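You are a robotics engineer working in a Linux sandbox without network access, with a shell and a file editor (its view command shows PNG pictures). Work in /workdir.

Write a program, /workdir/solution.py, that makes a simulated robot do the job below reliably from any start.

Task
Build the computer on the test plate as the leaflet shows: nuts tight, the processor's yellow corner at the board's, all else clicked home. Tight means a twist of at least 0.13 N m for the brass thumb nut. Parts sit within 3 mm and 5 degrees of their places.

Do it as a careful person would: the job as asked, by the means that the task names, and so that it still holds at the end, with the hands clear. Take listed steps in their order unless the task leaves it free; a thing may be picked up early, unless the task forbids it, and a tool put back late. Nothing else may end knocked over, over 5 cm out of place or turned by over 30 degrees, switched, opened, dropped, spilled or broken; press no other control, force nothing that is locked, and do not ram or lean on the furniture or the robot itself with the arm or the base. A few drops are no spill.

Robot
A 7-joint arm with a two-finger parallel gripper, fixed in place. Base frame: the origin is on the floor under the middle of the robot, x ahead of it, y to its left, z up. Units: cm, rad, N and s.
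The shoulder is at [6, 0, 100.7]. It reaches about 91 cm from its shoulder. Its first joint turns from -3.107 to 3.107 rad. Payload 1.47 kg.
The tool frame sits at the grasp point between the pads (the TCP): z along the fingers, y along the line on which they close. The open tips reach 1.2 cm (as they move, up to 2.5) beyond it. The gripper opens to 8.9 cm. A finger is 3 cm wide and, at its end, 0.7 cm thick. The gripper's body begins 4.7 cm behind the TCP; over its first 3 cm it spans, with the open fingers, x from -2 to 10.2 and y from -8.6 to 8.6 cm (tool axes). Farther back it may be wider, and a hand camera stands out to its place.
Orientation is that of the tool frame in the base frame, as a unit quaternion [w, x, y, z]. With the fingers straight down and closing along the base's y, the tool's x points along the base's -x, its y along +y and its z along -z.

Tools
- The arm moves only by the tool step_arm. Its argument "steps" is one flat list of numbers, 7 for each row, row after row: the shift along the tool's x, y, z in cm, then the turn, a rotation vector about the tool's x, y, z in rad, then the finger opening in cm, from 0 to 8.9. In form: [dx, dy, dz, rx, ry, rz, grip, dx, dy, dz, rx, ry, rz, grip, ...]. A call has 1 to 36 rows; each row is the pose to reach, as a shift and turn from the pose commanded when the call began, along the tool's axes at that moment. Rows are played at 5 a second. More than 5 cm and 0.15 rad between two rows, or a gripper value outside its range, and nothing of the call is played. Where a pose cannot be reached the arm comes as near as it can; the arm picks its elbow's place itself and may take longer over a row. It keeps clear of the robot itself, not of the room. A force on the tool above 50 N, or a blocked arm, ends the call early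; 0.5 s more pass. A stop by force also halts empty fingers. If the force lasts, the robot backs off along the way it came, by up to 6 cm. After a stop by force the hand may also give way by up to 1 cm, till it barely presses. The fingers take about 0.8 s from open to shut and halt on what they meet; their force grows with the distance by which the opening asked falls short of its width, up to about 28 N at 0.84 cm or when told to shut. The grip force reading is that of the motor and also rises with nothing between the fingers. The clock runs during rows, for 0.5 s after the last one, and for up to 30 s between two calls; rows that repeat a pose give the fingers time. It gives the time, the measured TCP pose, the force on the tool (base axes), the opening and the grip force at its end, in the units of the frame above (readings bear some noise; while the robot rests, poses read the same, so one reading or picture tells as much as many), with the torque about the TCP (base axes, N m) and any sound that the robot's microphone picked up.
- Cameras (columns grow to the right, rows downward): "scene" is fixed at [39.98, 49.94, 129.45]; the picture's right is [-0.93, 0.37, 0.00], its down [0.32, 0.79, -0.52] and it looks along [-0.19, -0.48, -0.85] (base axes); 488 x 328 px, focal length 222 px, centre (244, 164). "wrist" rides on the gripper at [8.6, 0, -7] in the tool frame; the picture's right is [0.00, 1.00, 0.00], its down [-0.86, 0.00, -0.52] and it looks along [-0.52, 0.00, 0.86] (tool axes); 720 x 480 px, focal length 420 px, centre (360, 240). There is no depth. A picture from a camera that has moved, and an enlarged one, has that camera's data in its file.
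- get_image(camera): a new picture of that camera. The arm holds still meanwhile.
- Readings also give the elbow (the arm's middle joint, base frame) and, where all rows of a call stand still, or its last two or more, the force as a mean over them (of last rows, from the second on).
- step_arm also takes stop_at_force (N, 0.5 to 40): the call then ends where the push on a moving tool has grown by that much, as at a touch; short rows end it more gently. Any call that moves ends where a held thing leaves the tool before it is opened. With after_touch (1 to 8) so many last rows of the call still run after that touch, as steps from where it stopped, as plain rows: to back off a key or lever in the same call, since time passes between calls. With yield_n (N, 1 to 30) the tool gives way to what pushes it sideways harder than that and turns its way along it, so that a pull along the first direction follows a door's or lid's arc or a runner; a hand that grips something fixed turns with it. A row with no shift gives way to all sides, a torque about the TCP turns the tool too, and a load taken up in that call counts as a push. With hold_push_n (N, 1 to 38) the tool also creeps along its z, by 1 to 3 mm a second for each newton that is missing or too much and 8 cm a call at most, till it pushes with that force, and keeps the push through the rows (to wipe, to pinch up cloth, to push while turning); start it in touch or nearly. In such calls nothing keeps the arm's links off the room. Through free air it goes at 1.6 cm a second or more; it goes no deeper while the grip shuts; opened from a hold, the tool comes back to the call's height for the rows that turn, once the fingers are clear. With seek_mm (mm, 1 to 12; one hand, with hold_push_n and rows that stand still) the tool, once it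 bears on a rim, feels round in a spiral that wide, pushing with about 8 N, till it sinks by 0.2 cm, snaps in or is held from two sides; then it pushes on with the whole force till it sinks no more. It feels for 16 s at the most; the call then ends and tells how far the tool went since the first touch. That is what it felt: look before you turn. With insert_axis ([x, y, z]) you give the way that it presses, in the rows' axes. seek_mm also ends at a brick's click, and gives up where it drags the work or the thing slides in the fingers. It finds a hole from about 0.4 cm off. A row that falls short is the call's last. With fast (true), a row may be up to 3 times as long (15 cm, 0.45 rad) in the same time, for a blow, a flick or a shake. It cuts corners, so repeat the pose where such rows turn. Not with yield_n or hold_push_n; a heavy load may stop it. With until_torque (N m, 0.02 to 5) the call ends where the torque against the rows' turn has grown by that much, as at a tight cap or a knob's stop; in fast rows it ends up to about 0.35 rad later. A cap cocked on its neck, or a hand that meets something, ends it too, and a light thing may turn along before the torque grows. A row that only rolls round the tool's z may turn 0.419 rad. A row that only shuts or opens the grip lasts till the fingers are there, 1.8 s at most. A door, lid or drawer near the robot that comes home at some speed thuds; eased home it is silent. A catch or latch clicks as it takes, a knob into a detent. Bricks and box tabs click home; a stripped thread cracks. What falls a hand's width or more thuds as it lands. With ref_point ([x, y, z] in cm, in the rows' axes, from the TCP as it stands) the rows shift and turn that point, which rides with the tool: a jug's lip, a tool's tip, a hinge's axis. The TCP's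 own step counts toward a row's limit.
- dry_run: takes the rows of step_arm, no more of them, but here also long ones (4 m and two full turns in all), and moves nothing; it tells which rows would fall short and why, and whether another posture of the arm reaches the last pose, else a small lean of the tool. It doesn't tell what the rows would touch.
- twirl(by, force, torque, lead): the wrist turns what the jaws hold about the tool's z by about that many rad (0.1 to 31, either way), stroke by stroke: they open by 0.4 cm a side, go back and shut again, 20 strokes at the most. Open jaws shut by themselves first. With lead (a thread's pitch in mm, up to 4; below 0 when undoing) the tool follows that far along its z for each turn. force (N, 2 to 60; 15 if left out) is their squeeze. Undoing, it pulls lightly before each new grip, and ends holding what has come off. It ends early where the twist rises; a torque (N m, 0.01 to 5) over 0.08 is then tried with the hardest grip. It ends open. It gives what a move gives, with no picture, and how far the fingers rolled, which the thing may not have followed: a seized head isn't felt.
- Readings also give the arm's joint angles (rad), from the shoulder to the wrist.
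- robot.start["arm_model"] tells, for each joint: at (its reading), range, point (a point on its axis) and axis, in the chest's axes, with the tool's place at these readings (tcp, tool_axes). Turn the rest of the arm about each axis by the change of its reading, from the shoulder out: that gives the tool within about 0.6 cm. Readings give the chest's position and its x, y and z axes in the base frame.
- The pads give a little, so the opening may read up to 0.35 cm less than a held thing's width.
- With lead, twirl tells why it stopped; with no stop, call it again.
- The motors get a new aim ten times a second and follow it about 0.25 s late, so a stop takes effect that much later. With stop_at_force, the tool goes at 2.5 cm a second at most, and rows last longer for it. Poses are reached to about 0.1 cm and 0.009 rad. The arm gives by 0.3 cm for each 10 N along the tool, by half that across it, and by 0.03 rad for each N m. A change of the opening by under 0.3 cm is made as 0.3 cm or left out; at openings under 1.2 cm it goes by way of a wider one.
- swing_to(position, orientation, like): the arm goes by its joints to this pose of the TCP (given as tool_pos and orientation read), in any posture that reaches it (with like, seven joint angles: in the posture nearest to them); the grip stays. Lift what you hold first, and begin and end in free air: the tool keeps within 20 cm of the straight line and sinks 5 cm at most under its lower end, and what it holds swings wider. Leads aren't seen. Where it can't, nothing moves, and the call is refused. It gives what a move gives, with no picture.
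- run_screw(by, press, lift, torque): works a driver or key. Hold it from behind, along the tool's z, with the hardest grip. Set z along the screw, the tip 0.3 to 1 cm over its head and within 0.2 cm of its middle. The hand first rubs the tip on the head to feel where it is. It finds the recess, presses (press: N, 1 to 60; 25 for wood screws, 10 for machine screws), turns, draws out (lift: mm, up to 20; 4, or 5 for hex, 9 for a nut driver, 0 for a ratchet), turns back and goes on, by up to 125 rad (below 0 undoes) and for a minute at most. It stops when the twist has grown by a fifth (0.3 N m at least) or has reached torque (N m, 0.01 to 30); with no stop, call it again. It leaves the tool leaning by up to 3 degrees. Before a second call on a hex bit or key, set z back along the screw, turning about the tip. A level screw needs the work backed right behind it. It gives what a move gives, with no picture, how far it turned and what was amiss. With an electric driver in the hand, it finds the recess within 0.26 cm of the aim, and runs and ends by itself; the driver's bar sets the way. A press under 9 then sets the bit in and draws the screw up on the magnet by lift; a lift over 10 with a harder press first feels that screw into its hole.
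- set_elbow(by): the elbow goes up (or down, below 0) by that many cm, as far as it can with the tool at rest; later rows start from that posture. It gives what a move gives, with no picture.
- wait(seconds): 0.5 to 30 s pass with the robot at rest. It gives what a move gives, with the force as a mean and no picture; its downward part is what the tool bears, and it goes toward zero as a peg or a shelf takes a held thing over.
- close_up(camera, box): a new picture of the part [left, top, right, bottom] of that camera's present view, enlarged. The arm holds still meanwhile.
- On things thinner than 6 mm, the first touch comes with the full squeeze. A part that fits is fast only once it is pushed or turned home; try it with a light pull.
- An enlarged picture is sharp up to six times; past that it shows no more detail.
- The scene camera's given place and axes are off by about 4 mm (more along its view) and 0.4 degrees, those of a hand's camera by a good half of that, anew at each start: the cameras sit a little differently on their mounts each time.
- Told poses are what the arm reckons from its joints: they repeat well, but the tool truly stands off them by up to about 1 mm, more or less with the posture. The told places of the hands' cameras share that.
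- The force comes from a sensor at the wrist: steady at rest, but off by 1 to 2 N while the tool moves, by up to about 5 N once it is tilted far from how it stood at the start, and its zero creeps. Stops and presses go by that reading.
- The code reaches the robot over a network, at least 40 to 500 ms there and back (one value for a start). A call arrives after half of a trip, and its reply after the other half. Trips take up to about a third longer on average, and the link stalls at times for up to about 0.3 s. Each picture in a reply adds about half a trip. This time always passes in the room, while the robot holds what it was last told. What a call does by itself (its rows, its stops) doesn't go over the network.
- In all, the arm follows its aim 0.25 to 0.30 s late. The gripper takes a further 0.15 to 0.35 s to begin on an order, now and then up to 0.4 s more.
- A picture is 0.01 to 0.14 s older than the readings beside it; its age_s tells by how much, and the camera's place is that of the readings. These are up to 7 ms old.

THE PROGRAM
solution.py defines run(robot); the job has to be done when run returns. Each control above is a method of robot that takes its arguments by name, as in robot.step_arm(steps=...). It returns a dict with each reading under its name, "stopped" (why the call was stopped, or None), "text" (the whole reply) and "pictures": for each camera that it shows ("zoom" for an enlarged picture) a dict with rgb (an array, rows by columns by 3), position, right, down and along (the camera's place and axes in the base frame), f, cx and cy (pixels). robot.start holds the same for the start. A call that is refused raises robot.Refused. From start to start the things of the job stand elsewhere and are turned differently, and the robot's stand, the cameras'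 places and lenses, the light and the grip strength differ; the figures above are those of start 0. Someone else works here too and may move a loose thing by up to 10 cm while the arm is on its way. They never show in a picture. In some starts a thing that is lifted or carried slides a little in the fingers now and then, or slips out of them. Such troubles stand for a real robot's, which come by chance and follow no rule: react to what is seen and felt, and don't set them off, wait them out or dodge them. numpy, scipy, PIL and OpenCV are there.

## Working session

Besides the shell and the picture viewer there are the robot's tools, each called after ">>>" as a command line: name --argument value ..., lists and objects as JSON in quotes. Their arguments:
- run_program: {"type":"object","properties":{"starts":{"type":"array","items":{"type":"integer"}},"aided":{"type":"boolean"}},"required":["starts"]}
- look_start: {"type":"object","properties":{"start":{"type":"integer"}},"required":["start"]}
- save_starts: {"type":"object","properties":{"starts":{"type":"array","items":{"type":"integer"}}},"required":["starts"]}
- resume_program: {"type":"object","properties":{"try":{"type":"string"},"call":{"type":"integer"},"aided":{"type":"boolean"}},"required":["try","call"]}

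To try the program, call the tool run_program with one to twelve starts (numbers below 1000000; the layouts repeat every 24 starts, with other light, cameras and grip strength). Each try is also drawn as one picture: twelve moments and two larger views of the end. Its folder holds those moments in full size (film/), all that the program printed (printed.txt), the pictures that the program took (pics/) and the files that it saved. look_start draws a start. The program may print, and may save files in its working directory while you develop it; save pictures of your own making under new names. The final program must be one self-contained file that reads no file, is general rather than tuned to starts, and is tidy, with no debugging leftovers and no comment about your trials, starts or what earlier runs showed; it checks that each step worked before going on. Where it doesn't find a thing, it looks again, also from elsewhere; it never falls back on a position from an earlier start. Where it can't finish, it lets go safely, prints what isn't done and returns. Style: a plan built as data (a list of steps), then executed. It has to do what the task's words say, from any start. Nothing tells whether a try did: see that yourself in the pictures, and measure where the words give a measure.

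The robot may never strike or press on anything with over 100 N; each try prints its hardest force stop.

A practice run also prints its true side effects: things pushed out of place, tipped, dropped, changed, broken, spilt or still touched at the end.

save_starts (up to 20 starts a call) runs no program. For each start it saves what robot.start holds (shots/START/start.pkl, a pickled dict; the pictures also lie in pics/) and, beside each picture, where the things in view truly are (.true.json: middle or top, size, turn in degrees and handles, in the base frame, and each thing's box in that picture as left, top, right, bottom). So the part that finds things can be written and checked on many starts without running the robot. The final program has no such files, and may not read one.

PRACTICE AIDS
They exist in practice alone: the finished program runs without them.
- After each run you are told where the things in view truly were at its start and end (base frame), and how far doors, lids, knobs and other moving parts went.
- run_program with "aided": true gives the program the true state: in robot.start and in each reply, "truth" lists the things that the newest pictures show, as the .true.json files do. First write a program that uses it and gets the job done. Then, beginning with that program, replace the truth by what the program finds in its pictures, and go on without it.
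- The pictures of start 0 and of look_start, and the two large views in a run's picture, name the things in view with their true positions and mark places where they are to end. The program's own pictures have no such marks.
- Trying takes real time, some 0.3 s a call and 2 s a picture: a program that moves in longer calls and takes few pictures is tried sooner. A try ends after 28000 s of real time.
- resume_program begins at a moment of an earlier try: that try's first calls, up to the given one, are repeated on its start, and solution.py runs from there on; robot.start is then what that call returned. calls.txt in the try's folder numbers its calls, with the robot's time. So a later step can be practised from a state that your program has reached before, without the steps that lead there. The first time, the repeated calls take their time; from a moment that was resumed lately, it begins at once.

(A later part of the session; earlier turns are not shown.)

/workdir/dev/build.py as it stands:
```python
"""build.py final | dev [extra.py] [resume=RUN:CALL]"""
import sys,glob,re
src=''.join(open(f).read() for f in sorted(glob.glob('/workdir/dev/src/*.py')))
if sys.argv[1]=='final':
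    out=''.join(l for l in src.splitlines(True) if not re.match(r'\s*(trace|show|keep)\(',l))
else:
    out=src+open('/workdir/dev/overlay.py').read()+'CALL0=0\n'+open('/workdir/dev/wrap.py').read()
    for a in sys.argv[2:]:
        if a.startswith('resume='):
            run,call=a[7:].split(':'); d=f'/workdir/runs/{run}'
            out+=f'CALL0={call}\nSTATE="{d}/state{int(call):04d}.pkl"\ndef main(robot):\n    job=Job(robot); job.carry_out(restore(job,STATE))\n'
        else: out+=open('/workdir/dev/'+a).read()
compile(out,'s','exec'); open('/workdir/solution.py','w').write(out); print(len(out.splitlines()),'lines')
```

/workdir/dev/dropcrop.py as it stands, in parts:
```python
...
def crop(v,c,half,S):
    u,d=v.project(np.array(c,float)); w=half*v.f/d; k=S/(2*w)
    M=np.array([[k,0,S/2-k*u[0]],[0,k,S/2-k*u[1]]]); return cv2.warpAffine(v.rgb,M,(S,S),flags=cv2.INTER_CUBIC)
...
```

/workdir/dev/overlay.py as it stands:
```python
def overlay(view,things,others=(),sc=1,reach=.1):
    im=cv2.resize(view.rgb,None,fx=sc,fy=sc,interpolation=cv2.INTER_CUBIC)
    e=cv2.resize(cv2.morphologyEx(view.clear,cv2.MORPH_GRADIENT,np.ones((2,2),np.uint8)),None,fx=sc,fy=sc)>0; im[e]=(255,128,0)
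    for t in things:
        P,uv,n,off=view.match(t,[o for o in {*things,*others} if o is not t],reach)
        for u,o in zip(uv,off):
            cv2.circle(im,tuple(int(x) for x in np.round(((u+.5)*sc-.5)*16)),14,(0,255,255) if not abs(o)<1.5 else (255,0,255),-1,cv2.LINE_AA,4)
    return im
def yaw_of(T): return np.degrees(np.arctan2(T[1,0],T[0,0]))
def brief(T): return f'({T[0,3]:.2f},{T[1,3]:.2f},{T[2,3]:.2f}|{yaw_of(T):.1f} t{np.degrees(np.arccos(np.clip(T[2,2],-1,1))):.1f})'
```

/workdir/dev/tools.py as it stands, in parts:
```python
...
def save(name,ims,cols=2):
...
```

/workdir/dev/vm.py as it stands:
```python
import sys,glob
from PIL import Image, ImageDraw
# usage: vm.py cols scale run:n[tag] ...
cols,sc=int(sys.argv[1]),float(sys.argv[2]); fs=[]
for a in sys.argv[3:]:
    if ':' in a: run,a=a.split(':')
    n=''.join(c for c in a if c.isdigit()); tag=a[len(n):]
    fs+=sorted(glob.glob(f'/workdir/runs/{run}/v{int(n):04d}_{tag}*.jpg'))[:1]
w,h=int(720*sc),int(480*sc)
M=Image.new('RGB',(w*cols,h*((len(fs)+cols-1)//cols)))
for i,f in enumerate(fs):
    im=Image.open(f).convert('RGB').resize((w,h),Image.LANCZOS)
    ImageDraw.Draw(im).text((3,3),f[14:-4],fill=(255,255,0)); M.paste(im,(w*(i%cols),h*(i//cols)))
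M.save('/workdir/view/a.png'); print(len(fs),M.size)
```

```bash
cd /workdir/runs; d=$(ls -d 048*); cut -c1-200 $d/log.txt | tail -70
```

```text
[816 1518] refit graphics card 0.735
[816 1518]    see refit graphics card (60.06,16.96,74.81|178.2 t0.0)  true-est=[ 0.06  0.03 -0.01] yaw=178.0 tilt=1
[816 1518] plan graphics card to 28 cost 1.076 6.209 ahead 0.000 direct inf
[820 1527] refit graphics card 0.834
[820 1527]    see refit graphics card (60.03,16.98,74.81|178.0 t0.1)  true-est=[ 0.09  0.01 -0.01] yaw=178.0 tilt=1
[824 1533] grip 0.990 1.000 [-0.03 -0.02 -0.04] [-0.18 -0.34  0.81]
[825 1535] lift False [-1.1 -0.7 -0.1]
[826 1539] REFUSED
[833 1556] UPSET graphics card (36.00,38.00,74.57|-90.0 t48.0)
[851 1584] refit graphics card 0.383
[851 1584]    see refit graphics card (35.72,38.82,74.57|-89.8 t48.0)  true-est=[ 0.37 -0.48 -1.7 ] yaw=173.0 tilt=90
[851 1584] LOST graphics card
[874 1618] scrutinised [(0.8, '(36.05,38.75,74.92|47.5 t90.0)'), (0.76, '(36.05,38.75,74.90|48.1 t90.1)'), (0.72, '(36.05,38.74,74.96|79.3 t91.0)')]
[874 1618]    see found  (36.05,38.75,74.92|47.5 t90.0) 
[875 1618]    see FOUND graphics card (36.05,38.75,74.92|47.5 t90.0)  true-est=[0.03 0.05 0.01] yaw=173.0 tilt=90
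[875 1618] plan graphics card to 53 cost 0.075 0.501 ahead 16.770 direct inf
[875 1618] move [46.79  0.87 76.22 -0.   -0.   -0.87] [63.27  0.68 83.31  0.    0.   -2.24] 5.800 False 0.000 False
[878 1633] refit graphics card 0.686
[878 1633]    see refit graphics card (36.03,38.75,74.91|34.3 t90.0)  true-est=[0.05 0.05 0.01] yaw=173.0 tilt=90
[882 1640] grip 5.810 5.800 [-0.    0.01 -0.05] [-0.5  -0.56  0.61]
[883 1642] lift False [-0.1 -0.7 -0.4]
[895 1664] refit graphics card 0.603
[895 1664]    see refit graphics card (58.43,39.82,82.00|165.3 t89.9)  true-est=[-0.23 -0.07  0.12] yaw=9.0 tilt=90
[895 1664] plan graphics card to 53 cost 0.391 0.390 ahead 16.770 direct inf
[895 1664] move [63.52  0.68 83.46  0.    0.    0.91] [63.27  0.68 83.46  0.    0.    0.9 ] 5.800 False 0.000 False
[899 1676] refit graphics card 0.545
[899 1676]    see refit graphics card (58.16,39.63,82.00|171.2 t89.9)  true-est=[0.04 0.12 0.11] yaw=9.0 tilt=90
[903 1682] grip 5.810 5.800 [ 0.03 -0.05 -0.05] [-0.46 -0.36  0.58]
[904 1684] lift False [-0.4 -0.4 -0.4]
[914 1700] refit graphics card 0.574
[914 1700]    see refit graphics card (58.45,40.04,82.00|164.8 t89.9)  true-est=[-0.25 -0.11  0.12] yaw=3.0 tilt=90
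[914 1700] LOST graphics card
[938 1741] scrutinised [(0.72, '(58.16,39.96,82.15|144.4 t89.9)'), (0.71, '(58.13,39.95,82.73|0.8 t96.0)'), (0.69, '(58.13,39.91,82.05|159.9 t89.9)')]
[938 1741]    see found  (58.16,39.96,82.15|144.4 t89.9) 
[939 1741]    see FOUND graphics card (58.16,39.96,82.15|144.4 t89.9)  true-est=[ 0.04 -0.03 -0.03] yaw=3.0 tilt=90
[939 1741] plan graphics card to 0 cost 9.814 1.717 ahead 0.000 direct 11.531
[939 1741] move [60.42  0.72 81.74 -0.93 -1.26  0.93] [68.48  0.76 83.2   0.05  0.05  2.4 ] 1.000 True 0.000 False
[942 1754] refit graphics card 0.421
[942 1754]    see refit graphics card (58.27,40.01,82.15|125.3 t89.9)  true-est=[-0.07 -0.13 -0.04] yaw=3.0 tilt=90
[948 1767]    see under graphics card (58.27,40.01,82.15|125.3 t89.9)  true-est=[-0.07 -0.13 -0.04] yaw=5.0 tilt=90
[948 1767] under None -0.358
[951 1770] shut 1.120 [-0.3  -0.82  2.08]
[952 1773] grip 0.990 1.000 [0. 0. 0.] [ 0.  -0.6 -0.5]
[953 1775] lift False [-0.4 -0.4 -0.7]
[954 1779] REFUSED
[966 1796] confirm motherboard 0.624 [-0.1  -0.05  0.03]
[966 1796]    see confirm motherboard (54.44,40.18,76.32|-89.4 t0.1)  true-est=[ 0.05  0.02 -0.12] yaw=-90.0 tilt=0
[966 1796] held graphics card 0.718 [ 0.05 -0.    0.24] [-1.7  -5.47  4.72] 0.990 [0.65 0.72 0.66 0.6  0.11 0.24]
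[966 1796]    see hover graphics card (55.56,47.45,78.79|-89.4 t0.2)  true-est=[ 0.14  0.17 -0.09] yaw=-89.0 tilt=4
[968 1797] held graphics card 0.832 [0.05 0.   0.25] [ -2.36 -10.02   6.42] 0.990 [0.82 0.83 0.77 0.76 0.19 0.27]
[968 1797]    see hover graphics card (55.56,47.39,77.92|-89.5 t0.4)  true-est=[ 0.16  0.14 -0.11] yaw=-89.0 tilt=4
[968 1797] confirm motherboard 0.644 [0.02 0.01 0.01]
[968 1797]    see confirm motherboard (54.46,40.20,76.33|-89.4 t0.1)  true-est=[ 0.04  0.01 -0.13] yaw=-90.0 tilt=0
[971 1802] lowered True [ 0.01 -0.07  0.48] [-0.69 -0.46  0.8 ]
[972 1811]    ! ['the tool went since the first touch: [-0.1, 0.0, -0.52]', 'heard: snap', 'stopped in row 8: it sank and bears again, or is held from two sides; the commanded pose is now the measured
[972 1811] seek stopped in row 8: it sank and bears again, or is held from two sides; the commanded pose is now the measured one [-1.26 -0.45 11.25]
[973 1812] after seek [-0.03 -0.04 -0.05] 1
[978 1818] confirm motherboard 0.736 [-0.   -0.04 -0.  ]
[978 1818]    see confirm motherboard (54.46,40.16,76.32|-89.4 t0.1)  true-est=[ 0.04  0.04 -0.13] yaw=-90.0 tilt=0
[978 1818] refit graphics card 0.692
[978 1818]    see refit graphics card (55.54,47.38,76.54|-89.4 t0.1)  true-est=[ 0.15  0.04 -0.14] yaw=-90.0 tilt=0
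[978 1818] SEATED graphics card 0.692 [-0.01 -0.05  0.  ] [ 0. -0.  0.] 1
[978 1818] STATE 978 14
[978 1818] END cpu 53.353 pics 30 MB 367
```

```bash
cd /workdir/dev; ls ../runs/048_start15 | tr '\n' ' '; python3 vm.py 2 1 048_start15:895r 948u 951t 978r 2>&1 | tail -2
```

```text
calls.txt film film.png log.txt mycalls.txt pics printed.txt solution.py state0978.pkl v0816_refit.jpg v0820_refit.jpg v0848_upset0.jpg v0848_upset1.jpg v0848_upset2.jpg v0851_refit.jpg v0874_found.jpg v0875_FOUND.jpg v0878_refit.jpg v0895_refit.jpg v0899_refit.jpg v0914_refit.jpg v0938_found.jpg v0939_FOUND.jpg v0942_refit.jpg v0948_under.jpg v0951_tipped.jpg v0966_confirm.jpg v0966_hover.jpg v0968_confirm.jpg v0968_hover.jpg v0978_confirm.jpg v0978_refit.jpg 4 (1440, 960)
```

View /workdir/runs/048_start15/film.png

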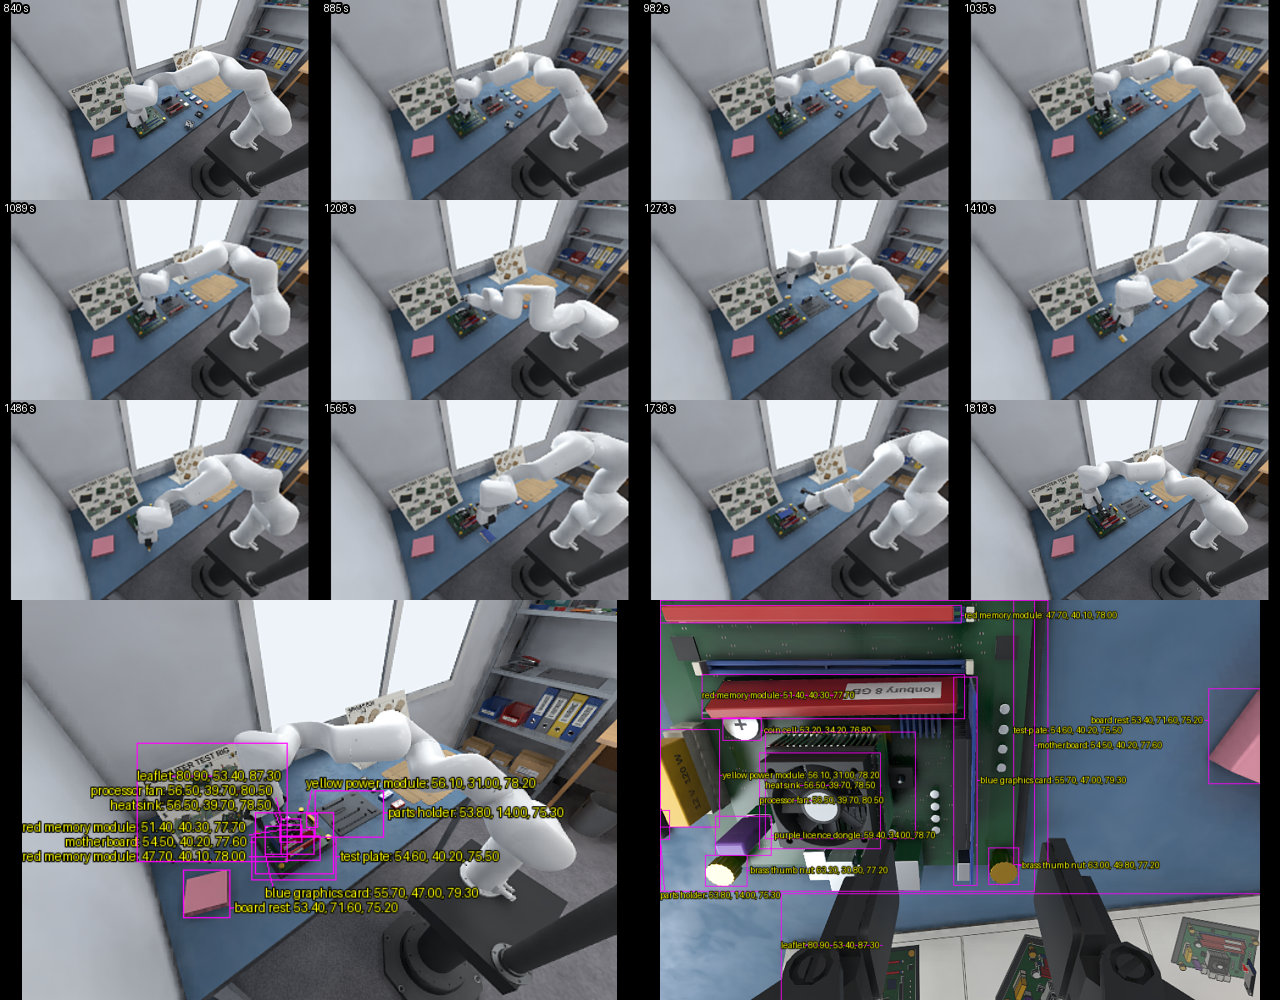

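```bash
cd /workdir/runs; ls 048_start15/film 048_start15/pics | head -50; grep -n "memory" 037_start15/log.txt | grep -v "see " | cut -c1-170 | head -30
```

```text
048_start15/film:
00_840s.png
01_885s.png
02_982s.png
03_1035s.png
04_1089s.png
05_1208s.png
06_1273s.png
07_1410s.png
08_1486s.png
09_1565s.png
10_1736s.png
11_1818s.png

048_start15/pics:
1001_wrist.json
1001_wrist.png
1002_wrist.json
1002_wrist.png
1005_wrist.json
1005_wrist.png
1011_wrist.json
1011_wrist.png
1014_wrist.json
1014_wrist.png
1030_wrist.json
1030_wrist.png
1032_wrist.json
1032_wrist.png
1042_wrist.json
1042_wrist.png
871_wrist.json
871_wrist.png
875_wrist.json
875_wrist.png
879_wrist.json
879_wrist.png
898_wrist.json
898_wrist.png
904_wrist.json
904_wrist.png
909_wrist.json
909_wrist.png
912_wrist.json
912_wrist.png
915_wrist.json
915_wrist.png
919_wrist.json
919_wrist.png
923_wrist.json
364:[540 1046] refit second memory module 1.000
366:[540 1046] plan second memory module to 0 cost 0.138 0.072 ahead 0.000 direct 0.210
368:[543 1051] refit second memory module 0.964
374:[553 1066] held second memory module 1.639 [ 0.06  0.02 -0.02] [ 1.91 -1.97 -0.06] 0.610 [1.55 1.64 1.59 1.55 1.34 1.3 ]
376:[555 1068] held second memory module 1.638 [ 0.04 -0.01  0.04] [ 3.42 -2.62  5.39] 0.610 [1.59 1.64 1.55 1.55 1.24 1.21]
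386:[566 1086] refit second memory module 0.983
388:[566 1086] SEATED second memory module 0.983 [-0.01  0.    0.  ] [-0.  0. -0.] 4
390:[570 1092] refit first memory module 1.000
392:[570 1092] plan first memory module to 0 cost 0.130 2.067 ahead 0.000 direct 2.197
394:[573 1096] refit first memory module 0.966
400:[583 1113] held first memory module 1.624 [ 0.05  0.01 -0.12] [ 0.81 -2.96  1.14] 0.610 [1.58 1.62 1.59 1.55 1.25 1.13]
402:[585 1115] held first memory module 1.581 [ 0.04 -0.01 -0.07] [ 4.98 -3.25  6.01] 0.610 [1.58 1.58 1.53 1.53 1.43 1.23]
412:[595 1139] refit first memory module 0.986
414:[595 1139] SEATED first memory module 0.986 [-0.01 -0.01  0.  ] [-0.    0.   -0.01] 5
```

View /workdir/view/a.png

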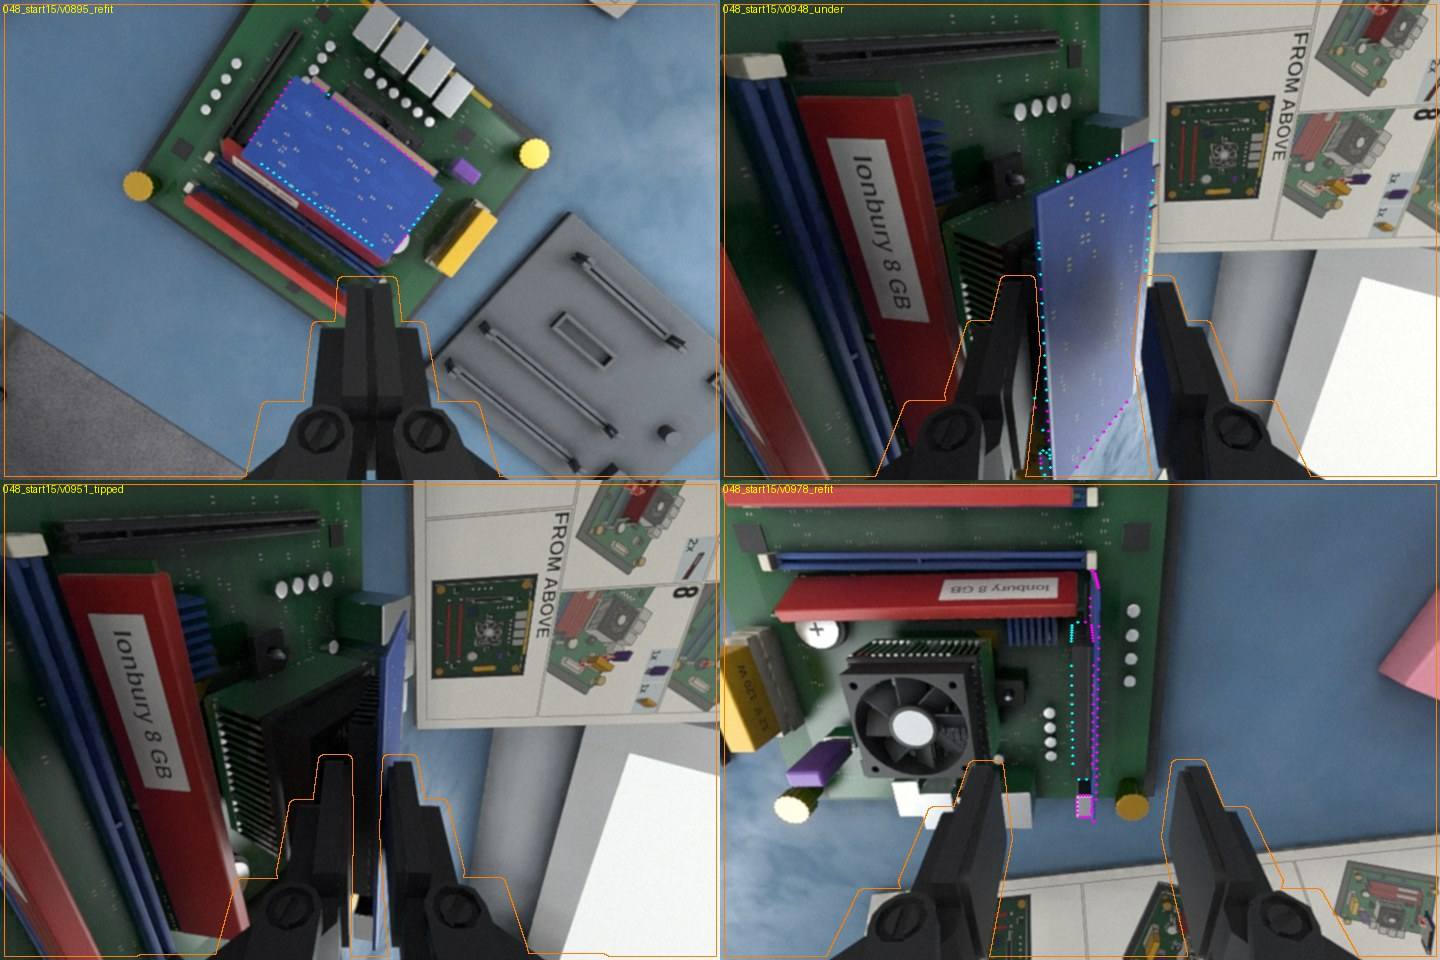

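```bash
cd /workdir/runs/048_start15; python3 - <<'E'
from PIL import Image
import glob
fs=sorted(glob.glob('film/*'))[4:10]
ims=[Image.open(f) for f in fs]; print(ims[0].size)
W,H=ims[0].size
out=Image.new('RGB',(1500,800))
for k,im in enumerate(ims):
    out.paste(im.crop((int(W*.3),int(H*.42),int(W*.62),int(H*.78))).resize((500,400),Image.LANCZOS),(500*(k%3),400*(k//3)))
out.save('/workdir/view/a.png')
E
```

```text
(640, 400)
```

View /workdir/view/a.png

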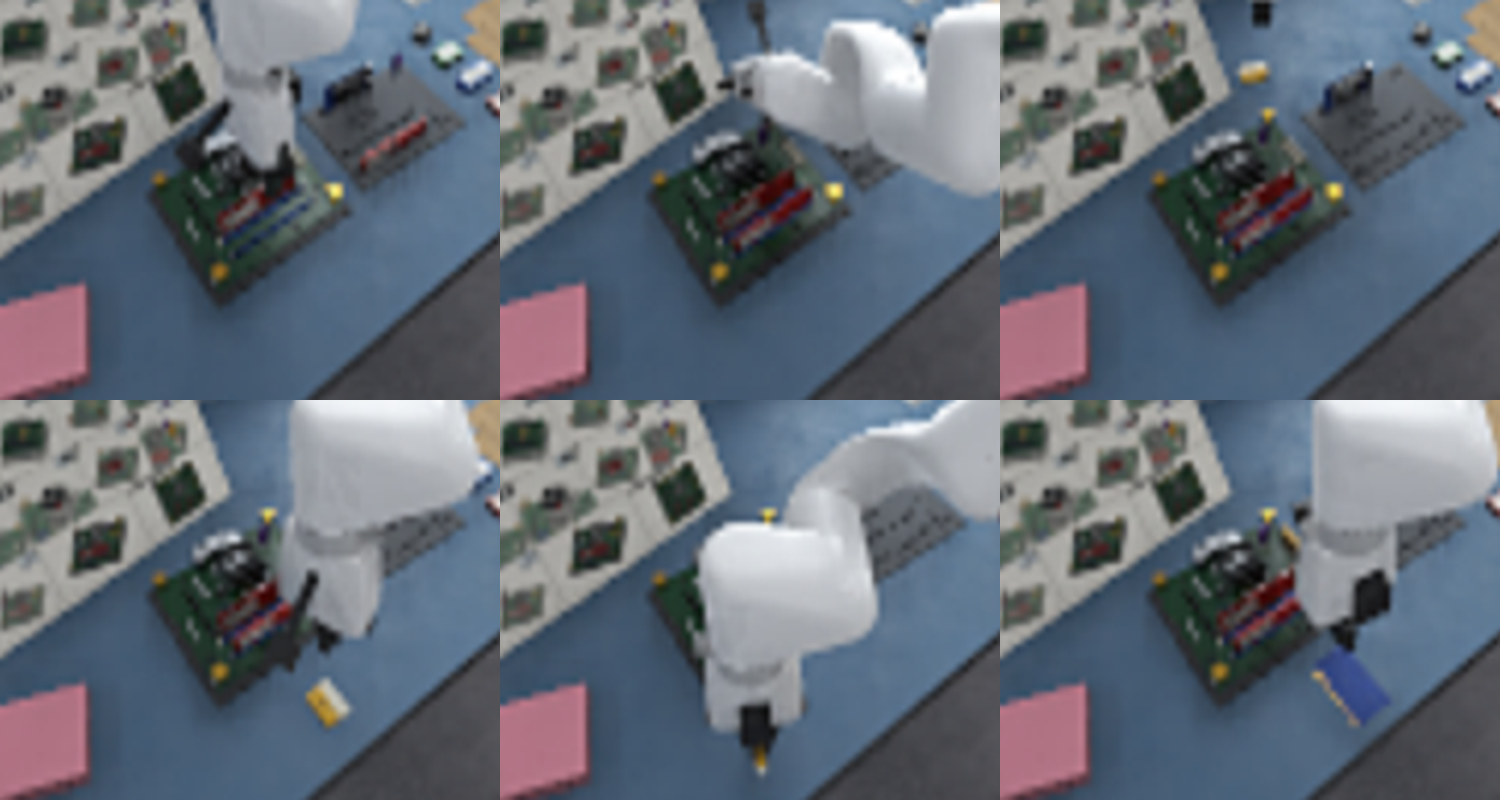

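```bash
cd /workdir/dev; cat > xa.py <<'E'
COUNT=1
UPSET={'graphics card':((1,0,.9),(.5,1.5,2.5))}
E
python3 build.py dev resume=037_start15:812 x_upset.py xa.py
```

```text
1981 lines
```

>>> resume_program --try "037_start15" --call 812 --aided true

```text
start 15: the program ran to its end; ended at 2130 s after 355 calls; force stops 0; side effects: none; picture: runs/049_start15/film.png
truly, at the start (base frame, cm): test plate middle [54.6, 40.3, 75.5], turned -90.0 degrees; motherboard middle [53.4, 71.6, 78.1], turned -111.0 degrees; processor middle [48.0, 6.4, 76.0], turned -92.0 degrees; brass thumb nut middle [39.6, 36.0, 75.0], turned -151.0 degrees; coin cell middle [54.0, 6.2, 76.0], turned -92.0 degrees; heat sink middle [32.8, 18.8, 75.5], turned -64.0 degrees; processor fan middle [35.1, 5.4, 74.7], turned -78.0 degrees; red memory module middle [47.7, 17.4, 76.4], turned -92.0 degrees; red memory module middle [51.7, 17.3, 76.4], turned -92.0 degrees; yellow power module middle [75.4, 25.8, 74.6], turned -21.0 degrees; purple licence dongle middle [59.7, 6.0, 76.9], turned -92.0 degrees; blue graphics card middle [59.6, 17.0, 77.7], turned 178.0 degrees; parts holder middle [53.8, 14.0, 75.3], turned -92.0 degrees; sensor pack middle [50.5, -4.7, 75.1], turned -88.0 degrees; fuse pack middle [43.8, -4.7, 74.9], turned -94.0 degrees; bulb pack middle [57.2, -4.7, 75.0], turned -92.0 degrees
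truly, at the end (base frame, cm): test plate middle [54.6, 40.2, 75.5], turned -90.0 degrees; motherboard middle [54.5, 40.2, 77.6], turned -90.0 degrees; brass thumb nut middle [63.0, 49.8, 77.2], turned -87.0 degrees; coin cell middle [53.2, 34.2, 76.8], turned -88.0 degrees; heat sink middle [56.5, 39.7, 78.5], turned -90.0 degrees; processor fan middle [56.5, 39.7, 80.5], turned -89.0 degrees; red memory module middle [47.7, 40.1, 78.0], turned -90.0 degrees; red memory module middle [51.4, 40.3, 77.7], turned -89.0 degrees; yellow power module middle [56.1, 31.0, 78.2], turned -89.0 degrees; purple licence dongle middle [59.4, 34.0, 78.7], turned -90.0 degrees; blue graphics card middle [36.0, 37.2, 74.5], turned -101.0 degrees; leaflet middle [80.9, 53.4, 87.3], turned -82.0 degrees; parts holder middle [53.8, 14.0, 75.3], turned -92.0 degrees; board rest middle [53.4, 71.6, 75.2], turned -111.0 degrees
truly, parts that move: spares box inner wall turns from 90 (shut) to 0 (open) degrees: 0 at the start, 0 to 0 on the way, 0 at the end; spares box left front ear turns from 90 (shut) to 0 (open) degrees: -0 at the start, -0 to -0 on the way, -0 at the end; spares box front wall turns from 90 (shut) to 0 (open) degrees: -0 at the start, -0 to -0 on the way, -0 at the end; spares box wall top turns from 90 (shut) to 0 (open) degrees: -0 at the start, -0 to -0 on the way, -0 at the end; spares box right front ear turns from 90 (shut) to 0 (open) degrees: -0 at the start, -0 to -0 on the way, -0 at the end; spares box right side turns from 90 (shut) to 0 (open) degrees: 0 at the start, 0 to 0 on the way, 0 at the end; spares box left side turns from 90 (shut) to 0 (open) degrees: 0 at the start, 0 to 0 on the way, 0 at the end; spares box right back ear turns from 90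 (shut) to 0 (open) degrees: 0 at the start, 0 to 0 on the way, 0 at the end
graphics card [([36.0, 37.2, 74.5], 90)]
GAVE UP graphics card the graphics card was not found
end 2125.0
```

```bash
cd /workdir/runs; d=$(ls -d 049*); cut -c1-200 $d/log.txt | tail -70
```

```text
[816 1518] refit graphics card 0.814
[816 1518]    see refit graphics card (60.07,16.94,74.81|178.1 t0.0)  true-est=[ 0.05  0.05 -0.01] yaw=178.0 tilt=1
[816 1518] plan graphics card to 10 cost 0.406 5.505 ahead 0.000 direct inf
[820 1526] refit graphics card 0.791
[820 1526]    see refit graphics card (60.07,16.98,74.81|177.8 t0.1)  true-est=[ 0.05  0.   -0.01] yaw=178.0 tilt=1
[824 1532] grip 0.950 1.000 [ 0.   -0.03  0.03] [-0.25 -0.38  0.74]
[825 1534] lift False [-0.5 -0.5 -0.7]
[826 1538] REFUSED
[833 1556] UPSET graphics card (36.00,38.00,74.57|90.0 t48.0)
[851 1584] refit graphics card 0.485
[851 1584]    see refit graphics card (35.74,39.10,74.57|84.5 t48.0)  true-est=[ 0.44 -0.04 -2.32] yaw=-101.0 tilt=90
[851 1584] LOST graphics card
[871 1612] scrutinised [(0.44, '(37.45,39.97,74.94|57.5 t90.0)'), (0.41, '(37.44,39.96,75.04|93.4 t90.0)'), (0.29, '(38.60,33.38,75.05|57.9 t90.0)')]
[871 1612]    see found  (37.45,39.97,74.94|57.5 t90.0) 
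[890 1650] scrutinised [(0.26, '(44.80,-5.67,74.92|-124.8 t90.0)'), (0.23, '(50.19,-5.29,74.10|61.4 t90.0)'), (0.23, '(50.60,-4.92,74.93|-10.4 t90.0)')]
[890 1650]    see found  (44.80,-5.67,74.92|-124.8 t90.0) 
[899 1664] scrutinised [(0.39, '(39.26,39.78,75.15|130.7 t90.0)'), (0.38, '(39.31,39.77,75.15|145.1 t90.0)'), (0.36, '(39.39,39.75,74.93|138.4 t90.0)')]
[899 1664]    see found  (39.26,39.78,75.15|130.7 t90.0) 
[911 1678] REFUSED
[935 1728] scrutinised [(0.46, '(36.32,40.18,74.08|-72.0 t90.0)'), (0.43, '(36.32,40.18,74.09|-40.1 t90.0)'), (0.28, '(34.50,44.24,74.93|119.6 t90.0)')]
[935 1728]    see found  (36.32,40.18,74.08|-72.0 t90.0) 
[948 1750] scrutinised [(0.3, '(64.08,41.38,74.93|8.9 t90.0)'), (0.27, '(64.08,41.38,74.95|25.2 t90.0)'), (0.24, '(66.57,43.78,74.93|49.7 t90.0)')]
[948 1750]    see found  (64.08,41.38,74.93|8.9 t90.0) 
[985 1817] scrutinised [(0.48, '(36.27,40.24,74.52|-81.3 t94.7)'), (0.44, '(36.24,40.04,74.08|-95.6 t90.1)'), (0.41, '(36.24,40.04,74.12|-85.8 t90.1)')]
[985 1817]    see found  (36.27,40.24,74.52|-81.3 t94.7) 
[997 1836] scrutinised [(0.39, '(66.02,-22.52,76.86|-179.7 t114.4)'), (0.24, '(65.50,-21.71,74.93|-168.6 t90.0)')]
[997 1836]    see found  (66.02,-22.52,76.86|-179.7 t114.4) 
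[997 1836] TROUBLE graphics card the graphics card was not found
[998 1836]    see trouble graphics card (36.01,38.01,74.57|90.0 t48.0)  true-est=[-0.01  1.06 -2.32] yaw=-101.0 tilt=90
[1004 1848] refit motherboard 0.750
[1004 1848]    see refit motherboard (54.45,40.15,76.29|-89.5 t0.1)  true-est=[ 0.04  0.05 -0.09] yaw=-90.0 tilt=0
[1004 1848] LOST graphics card
[1024 1876] scrutinised [(0.47, '(36.24,40.19,74.09|12.1 t90.0)'), (0.43, '(36.24,40.19,74.10|13.3 t90.0)'), (0.32, '(39.20,39.83,74.93|-80.4 t90.0)')]
[1024 1876]    see found  (36.24,40.19,74.09|12.1 t90.0) 
[1037 1898] scrutinised [(0.33, '(44.63,38.95,74.93|34.2 t90.0)'), (0.32, '(38.19,38.92,74.93|-111.1 t90.0)'), (0.3, '(39.26,39.84,74.92|-66.3 t90.0)')]
[1037 1898]    see found  (44.63,38.95,74.93|34.2 t90.0) 
[1056 1939] scrutinised [(0.24, '(50.17,-5.29,74.09|72.3 t90.0)'), (0.23, '(50.43,-4.91,74.93|154.8 t90.0)'), (0.23, '(50.19,-11.76,74.14|77.9 t90.1)')]
[1056 1939]    see found  (50.17,-5.29,74.09|72.3 t90.0) 
[1065 1953] scrutinised [(0.34, '(38.75,33.35,74.94|141.1 t90.0)'), (0.34, '(44.69,38.90,74.93|-143.2 t90.0)'), (0.33, '(38.70,33.36,75.12|152.8 t90.0)')]
[1065 1953]    see found  (38.75,33.35,74.94|141.1 t90.0) 
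[1101 2014] scrutinised [(0.38, '(35.61,33.62,74.08|-172.4 t90.0)'), (0.35, '(35.59,33.62,73.95|103.3 t90.0)'), (0.29, '(38.58,33.40,74.93|153.6 t90.0)')]
[1101 2014]    see found  (35.61,33.62,74.08|-172.4 t90.0) 
[1113 2036] scrutinised [(0.32, '(38.21,38.78,74.92|17.4 t90.0)'), (0.3, '(39.20,39.78,74.92|0.5 t90.0)'), (0.28, '(38.17,37.22,74.93|176.1 t90.0)')]
[1113 2036]    see found  (38.21,38.78,74.92|17.4 t90.0) 
[1125 2050] REFUSED
[1149 2101] scrutinised [(0.46, '(36.24,40.18,74.09|-115.6 t90.0)'), (0.42, '(36.24,40.18,74.11|-109.6 t90.0)'), (0.3, '(44.65,38.93,74.92|126.3 t90.0)')]
[1149 2101]    see found  (36.24,40.18,74.09|-115.6 t90.0) 
[1163 2125] scrutinised [(0.28, '(64.08,41.42,74.93|168.2 t90.0)'), (0.24, '(66.54,44.02,74.93|140.3 t90.0)'), (0.23, '(66.52,44.02,75.08|138.9 t90.0)')]
[1163 2125]    see found  (64.08,41.42,74.93|168.2 t90.0) 
[1163 2125] TROUBLE graphics card the graphics card was not found
[1164 2125]    see trouble graphics card (36.01,38.01,74.57|90.0 t48.0)  true-est=[-0.01  1.06 -2.32] yaw=-101.0 tilt=90
[1164 2125] GAVE UP the graphics card was not found
[1164 2125] END cpu 206.588 pics 102 MB 423
```

```bash
cd /workdir/dev; python3 vm.py 2 1 049_start15:848u 871f 935f 985f 2>&1 | tail -2; cat src/30_vision.py
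```

```text
4 (1440, 960)

# ------------------------------------------------------------------ the hand

PAD = 1.45  # half the width of a finger
CAMERA = pose((8.53, 0, -7.03), np.array([[0, 1, 0], [-0.8558, 0, -0.5173], [-0.5173, 0, 0.8558]]).T)


def tip_reach(gap):
    """How far beyond the TCP the fingertips are at this opening."""
    return np.interp(gap, [0, 1.2, 2, 3, 4, 5.5, 7, 8.9], [2.42, 2.51, 2.51, 2.47, 2.38, 2.18, 1.83, 1.19])


def finger_blocks(gap, opened=None):
    """The blocks that the fingers fill, or sweep between two openings, in the tool's frame."""
    tip, outer = tip_reach(gap), (opened or gap) / 2
    sections = [(PAD, 0.73, 0, 1.85), (PAD, 1.3, 1.85, 3.9), (1.1, 2.2, 3.9, 5.5), (1.1, 3.6, 5.5, 7.2)]
    return [((-half, side * gap / 2, tip - end), (half, side * (outer + thickness), tip - start))
            for half, thickness, start, end in sections for side in (-1, 1)]


# ------------------------------------------------------------------ vision

# How firmly a pose is known before a fit: cm along, then rad about, three axes.
LYING = (2, 2, 0.02, 0.002, 0.002, 0.3)
LEANING = (2, 2, 0.4, 0.15, 0.15, 0.3)
FREE_HEIGHT = (2, 2, 3, 0.002, 0.002, 0.3)


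class View:
    """One wrist picture. All views share the error of the camera's mount."""

    def __init__(self, picture, tcp, gap, mount):
        axes = Rotation.from_matrix(np.transpose([picture["right"], picture["down"], picture["along"]])).as_matrix()
        self.tool = pose(tcp, axes @ CAMERA[:3, :3].T)
        self.told, self.mount = self.tool @ CAMERA, mount
        self.f, self.middle = picture["f"], np.array([picture["cx"], picture["cy"]]) - 0.5
        self.rgb, self.layers = picture["rgb"], {}
        self.smooth = np.float16(cv2.GaussianBlur(self.rgb.astype(np.float32), (0, 0), 0.7))
        self.clear = np.pad(np.ones(np.subtract(self.rgb.shape[:2], 8), np.uint8), 4)
        for block in finger_blocks(gap):
            outline = cv2.convexHull(self.project(place(self.tool, corners(*block)))[0].astype(np.int32))
            cv2.fillConvexPoly(self.clear, outline, 0)
            cv2.polylines(self.clear, [outline], True, 0, 8)

    @property
    def camera(self):
        return self.told @ self.mount

    def project(self, points):
        local = place(inverse(self.camera), points)
        depth = np.maximum(local[..., 2], 0.5)
        return self.f * local[..., :2] / depth[..., None] + self.middle, depth

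    def on_level(self, pixel, level):
        camera = self.camera
        ray = camera[:3, :3] @ np.r_[(pixel - self.middle) / self.f, 1]
        return camera[:3, 3] + ray * (level - camera[2, 3]) / min(ray[2], -0.05)

    def index(self, pixels):
        """Row and column of the nearest pixels; the picture's border is never clear."""
        rounded = np.clip(np.rint(pixels), 0, np.subtract(self.clear.shape[::-1], 1)).astype(int)
        return rounded[..., 1], rounded[..., 0]

    def shows(self, thing):
        return self.clear[self.index(self.project(place(thing.pose, thing.shape.outline))[0])].any()

    def channels(self, blur=0.7):
        """The channels that cues refer to, blurred by so many pixels; much blurred ones at half the size."""
        if blur not in self.layers:
            stride = 1 + (blur > 2)
            red, green, blue = cv2.split(cv2.GaussianBlur(self.rgb.astype(np.float32), (0, 0), blur)[::stride, ::stride])
            total = red + green + blue + 30
            hues = [2 * (red - green) / total, 2 * (2 * green - red - blue) / total,
                    1.5 * (red + green - 2 * blue) / total]
            self.layers[blur] = np.float16(cv2.merge([0.45 * np.log(total), *hues, -np.hypot(hues[1], hues[2])]))
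        return self.layers[blur]

    def values(self, pixels, blur):
        """The channels at these pixels, blurred by about so much, and whether the pixels are in the clear."""
        layer = self.channels(0.7 * 2 ** max(0, round(np.log2(blur / 0.7))))
        (rows, columns), stride = self.index(pixels), round(len(self.clear) / len(layer))
        return np.float32(layer[rows // stride, columns // stride]), self.clear[rows, columns]

    def outline(self, shape, frame, others=(), limit=None):
        """The shape's outline from here: points, pixels, inward normals in the picture, cues."""
        eye = self.camera[:3, 3]
        edges = shape.edges
        sight = place(inverse(frame), eye) - edges[:, :3]
        first, second = ((edges[:, k:k + 3] * unit(sight)).sum(1) for k in (6, 9))
        keep = np.where(edges[:, 9:12].any(axis=1), (first > 0) != (second > 0), first > 0.35)
        edges, sight = edges[keep], sight[keep]
        if limit and len(edges) > limit:
            chosen = np.linspace(0, len(edges) - 1, limit).astype(int)
            edges, sight = edges[chosen], sight[chosen]
        across = unit(np.cross(edges[:, 3:6], sight))
        across *= np.sign((across * edges[:, 12:15]).sum(1, keepdims=True))
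        points = place(frame, edges[:, :3] + edges[:, 20:] * (edges[:, 12:15] - across))
        pixels = self.project(points)[0]
        along = unit(self.project(points + 0.01 * edges[:, 3:6] @ frame[:3, :3].T)[0] - pixels)
        normals = along[:, ::-1] * (1, -1)
        inner = self.project(points + 0.01 * across @ frame[:3, :3].T)[0] - pixels
        normals *= np.sign((inner * normals).sum(1, keepdims=True))
        seen = ~hidden(points, eye, shape.cores, frame)
        for other in others:
            seen[seen] = ~hidden(points[seen], eye, other.shape.hulls, other.pose)
        return points[seen], pixels[seen], normals[seen], edges[seen, 15:20]

    def match(self, thing, others, reach):
        """Looks for each outline point's edge within reach: first by its cue, then finely by colour."""
        outline = self.outline(thing.shape, thing.pose, others)
        points, pixels, normals, cues = (column[self.clear[self.index(outline[1])] > 0] for column in outline)
        if len(points) == 0:
            return points, pixels, normals, np.zeros(0)
        span = max(3, int(reach * self.f / np.median(self.project(points)[1])))
        steps = np.arange(-span - 4, span + 5)
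        probes = [(pixels + aside * normals[:, ::-1] * (1, -1))[:, None] + steps[:, None] * normals[:, None]
                  for aside in (-1.5, 0, 1.5)]
        cue_slopes, colour_slopes = (np.gradient(np.mean([sampled(layer, probe) for probe in probes], axis=0), axis=1)
                                     for layer in (self.channels(), self.smooth))
        slopes = np.einsum("nsc,nc->ns", cue_slopes, cues)
        best = 4 + (slopes * np.exp(-0.5 * (steps / span) ** 2))[:, 4:-4].argmax(axis=1)
        each = np.arange(len(best))
        found = (slopes[each, best] > 0.018) & (abs(steps[best]) < span)
        around = colour_slopes[each[:, None], best[:, None] + np.arange(-3, 4)]
        slopes = np.einsum("nsc,nc->ns", around, around[:, 2:5].sum(axis=1))
        top = 1 + slopes[:, 1:-1].argmax(axis=1)
        before, peak, after = (slopes[each, top + k] for k in (-1, 0, 1))
        share = np.clip(0.5 * (before - after) / np.minimum(before - 2 * peak + after, -1e-9), -0.5, 0.5)
        return points, pixels, normals, np.where(found, steps[best] + top - 3 + share, np.nan)

    def blobs(self, mark, level):
        """Points at this height where the picture has a patch of about the mark's colour and size."""
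        scale = self.f / (self.camera[2, 3] - level)
        shrink = max(1.0, mark.width * scale / 8)
        layer = np.float32(self.channels()) @ np.float32(mark.cue)
        layer = cv2.resize(np.where(self.clear, layer, np.percentile(layer, 25)), None, fx=1 / shrink, fy=1 / shrink,
                           interpolation=cv2.INTER_AREA)
        width = mark.width * scale / shrink
        contrast = cv2.GaussianBlur(layer, (0, 0), width / 6) - cv2.GaussianBlur(layer, (0, 0), width * 1.2)
        found = []
        for threshold in (0.4, 0.2, 0.1):
            patches = (contrast > threshold) & (layer > mark.least)
            _, _, stats, centres = cv2.connectedComponentsWithStats(patches.astype(np.uint8))
            for area, centre in zip(stats[1:, 4] * (shrink / scale) ** 2, (centres[1:] + 0.5) * shrink - 0.5):
                point = self.on_level(centre, level)
                if (0.3 < area / mark.area < 2.5 and self.clear[self.index(centre)]
                        and all(np.linalg.norm(point - other) > mark.width / 3 for other in found)):
                    found.append(point)
        return found


def sampled(layer, pixels):
    """The layer's values between its pixels."""
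    pixels = np.clip(pixels, 0, np.subtract(layer.shape[1::-1], 1.001))
    (x, y), (right, down) = np.moveaxis(pixels.astype(int), -1, 0), np.moveaxis(pixels % 1, -1, 0)[..., None]
    return ((layer[y, x] * (1 - right) + layer[y, x + 1] * right) * (1 - down)
            + (layer[y + 1, x] * (1 - right) + layer[y + 1, x + 1] * right) * down)


def hidden(points, eye, blocks, frame):
    """Which points these blocks, given by their limits in a frame, hide from the eye."""
    back = inverse(frame)
    local = place(back, points)[:, None, None]
    ray = place(back, eye) - local
    crossings = (np.array(blocks) - local) / np.where(abs(ray) < 1e-9, 1e-9, ray)
    enter, leave = crossings.min(axis=2).max(axis=2), crossings.max(axis=2).min(axis=2)
    return ((leave > np.maximum(enter, 0.002)) & (enter < 1)).any(axis=1)


def contrast(shape, frame, views, step, shifts=np.zeros((1, 3))):
    """How much contrast an outline has, from -1 to 1, with the pose moved by each of the shifts."""
    pivot = place(frame, shape.mark.centre)
    total, count, most = 0, 0, 1
    for view in views:
        _, pixels, normals, cues = view.outline(shape, frame, limit=160)
        middle, depth = view.project(pivot)
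        probe = max(1.5, 0.8 * step * view.f / depth)
        moved = pixels + (view.project(pivot + shifts)[0] - middle)[:, None]
        (inner, inner_seen), (outer, outer_seen) = (view.values(moved + side * probe * normals, probe / 2.5)
                                                    for side in (1, -1))
        seen = inner_seen & outer_seen
        total = total + (np.clip(np.einsum("snc,nc->sn", inner - outer, cues) / 0.25, -1, 1) * seen).sum(axis=1)
        count, most = count + seen.sum(axis=1), max(most, len(pixels))
    return total / np.maximum(count, 0.6 * most)


def search(shape, frame, views, step, turns, shifts):
    """Of all these turns and shifts of a pose, the one whose outline has the most contrast: (score, pose)."""
    frames = [turned(frame, turn, place(frame, shape.mark.centre)) for turn in turns]
    scores = np.array([contrast(shape, trial, views, step, shifts) for trial in frames])
    turn, shift = np.unravel_index(scores.argmax(), scores.shape)
    return scores.max(), pose(shifts[shift]) @ frames[turn]


def sweep(shape, frame, views, span, swing, step):
    """Searches by sliding a pose on its level and turning it about the vertical."""
    line = np.arange(-round(span / step), round(span / step) + 1) * step
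    if shape.symmetry > 1 and abs(frame[2, 2]) > 0.9:
        swing = 0 if shape.symmetry == ROUND else min(swing, np.pi / shape.symmetry)
    yaws = swing * (2 * spaced(2 * swing * shape.radius, step) - 1)
    return search(shape, frame, views, step, np.outer(yaws, Z), np.array(list(product(line, line, [0]))))


def tumble(shape, frame, views):
    """Searches by tipping a pose about each of its axes in turn while moving it every way."""
    halves, counts = np.ptp(shape.outline, axis=0) / 2, np.arange(-2, 3)
    levers = np.sqrt((halves ** 2).sum() - halves ** 2)
    for step, axis in product(coarse_step(shape) * np.array([1, 1, 0.7, 0.4]), np.argsort(levers)):
        turns = np.outer(counts * step / levers[axis], frame[:3, axis])
        frame = search(shape, frame, views, step, turns, step * np.array(list(product(counts, repeat=3))))[1]
    return frame


def fit(things, views, doubts, reach, others=(), axes=np.eye(3), calibrate=False):
    """Refines the things' poses, and if asked the camera's mount, on the edges in the views.

    Gives for each thing the share of its outline in sight that lies on an edge."""
    size = 6 * len(things) + 6
    frame = np.kron(np.eye(2), axes)
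    prior = np.zeros((size, size))
    for k, doubt in enumerate(doubts):
        prior[6 * k:6 * k + 6, 6 * k:6 * k + 6] = frame @ np.diag(np.power(doubt, -2.0)) @ frame.T
    prior[-6:, -6:] = np.diag((np.array([0.2, 0.2, 0.4, 0.004, 0.004, 0.004]) * (calibrate or 1e-5)) ** -2.0)
    moved = np.zeros(size)
    for reach in reach * np.array([1, 0.7, 0.5, 0.3, 0.2, 0.1]):
        rows, errors, weights, scales, shares = [], [], [], [], []
        for k, thing in enumerate(things):
            near = [other for other in {*things, *others} - {thing}
                    if np.linalg.norm(other.centre - thing.centre) < other.shape.radius + thing.shape.radius + 3]
            fitting, in_sight = 0, 0
            for view in views:
                points, pixels, normals, offsets = view.match(thing, near, reach)
                in_sight += len(points)
                good = np.isfinite(offsets)
                points, pixels, normals, offsets = points[good], pixels[good], normals[good], offsets[good]
                camera, pixel_size = view.camera, view.project(points)[1] / view.f
                fitting += (abs(offsets) < np.maximum(1.2, 0.06 / pixel_size)).sum()
                local = np.c_[normals, -(normals * (pixels - view.middle)).sum(axis=1) / view.f]
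                slope = local @ camera[:3, :3].T
                row = np.zeros((len(points), size))
                row[:, 6 * k:6 * k + 6] = np.c_[slope, np.cross(points - thing.centre, slope)]
                row[:, -6:] = -np.c_[local, np.cross(place(inverse(camera), points), local)]
                noise = np.maximum(0.025, 0.6 * pixel_size)
                rows.append(row)
                errors.append(offsets * pixel_size)
                weights.append(min(1, 20 / max(len(points), 1)) / noise ** 2)
                scales.append(np.maximum(noise * 1.3, reach / 2))
            shares.append(fitting / max(in_sight, 12))
        rows, errors, weights, scales = map(np.concatenate, (rows, errors, weights, scales))
        step = np.zeros(size)
        for _ in range(4):
            robust = weights / (1 + ((errors - rows @ step) / scales) ** 2) ** 2
            step = np.linalg.solve(rows.T @ (rows * robust[:, None]) + prior, rows.T @ (errors * robust) - prior @ moved)
        moved += step
        frames = [pose(change[:3]) @ turned(thing.pose, change[3:], thing.centre)
                  for thing, change in zip(things, step.reshape(-1, 6))]
        for thing, frame in zip(things, frames):
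            thing.pose = frame
        if calibrate:
            views[0].mount[:] = views[0].mount @ pose(step[-6:-3]) @ spin(step[-3:])
    return shares


def coarse_step(shape):
    return np.clip(shape.radius / 14, 0.2, 1.0)


def refine(thing, views, doubt, others):
    """Fits a thing that is nearly in place. Gives how well it fits, up to 1."""
    step = coarse_step(thing.shape)
    share = fit([thing], views, [doubt], max(step / 2, 0.2), others)[0]
    return (share + contrast(thing.shape, thing.pose, views, step / 2.5)[0]) / 2


def track(thing, views, span, swing, doubt=LYING, others=()):
    """Finds a thing near where it is thought to be. Gives how well it fits there."""
    step = coarse_step(thing.shape)
    frame = sweep(thing.shape, thing.pose, views, span, swing, step)[1]
    thing.pose = sweep(thing.shape, frame, views, step, 1.5 * step / thing.shape.radius, step / 2.5)[1]
    return refine(thing, views, doubt, others)


def detect(shape, up, views, level, levels, others, doubt):
    """All places where the views may show this shape with this side up, as (quality, thing).

    levels(point) are the heights of what a thing there might lie on; level is a typical one."""
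    step, rest, guesses = coarse_step(shape), shape.resting(up), []
    mark = shape.underside if up[2] < 0 else shape.mark
    centre = place(rest, mark.centre)
    for view in views:
        for blob in view.blobs(mark, level + centre[2]):
            for height in levels(blob):
                point = view.on_level(view.project(blob)[0], height + centre[2])
                guesses.append(sweep(shape, pose(point - centre) @ rest, [view], 4 * step, np.pi, step))
    found = []
    for score, frame in best_first(guesses):
        if score < 0.2 or len(found) == 16:
            break
        if not any(np.less(apart(frame, twin.pose), (0.6, 0.4)).all() for _, twin in found):
            thing = Thing("", shape, frame)
            found.append((track(thing, [view for view in views if view.shows(thing)], 2 * step, 0.1, doubt, others), thing))
    return found


def best_first(hits):
    return sorted(hits, key=lambda hit: -hit[0])


def distinct(hits):
    """The best hit of each place."""
    kept = []
    for quality, thing in best_first(hits):
        if all(np.linalg.norm(thing.centre - other.centre) > thing.shape.mark.width for _, other in kept):
            kept.append((quality, thing))
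    return kept


def is_new(thing, known):
    return all(other.shape is not thing.shape or np.linalg.norm(other.centre - thing.centre) > 1.5 for other in known)


def by_print(thing, views):
    """Of the two poses in which a lying part has the same outline, the one that its upper face bears out."""
    sign, where, swing, least, axis = PRINTS[thing.shape]
    frames = thing.pose, turned(thing.pose, thing.pose[:3, :3] @ axis * np.pi, thing.centre)
    face_down, face_up = sorted(frames, key=lambda frame: (frame @ where)[2, 2])
    trace('print', np.array([100 * sweep(sign, face_up @ where, views, 0.16, swing, 0.04)[0]]))
    return face_up if sweep(sign, face_up @ where, views, 0.16, swing, 0.04)[0] > least else face_down
```

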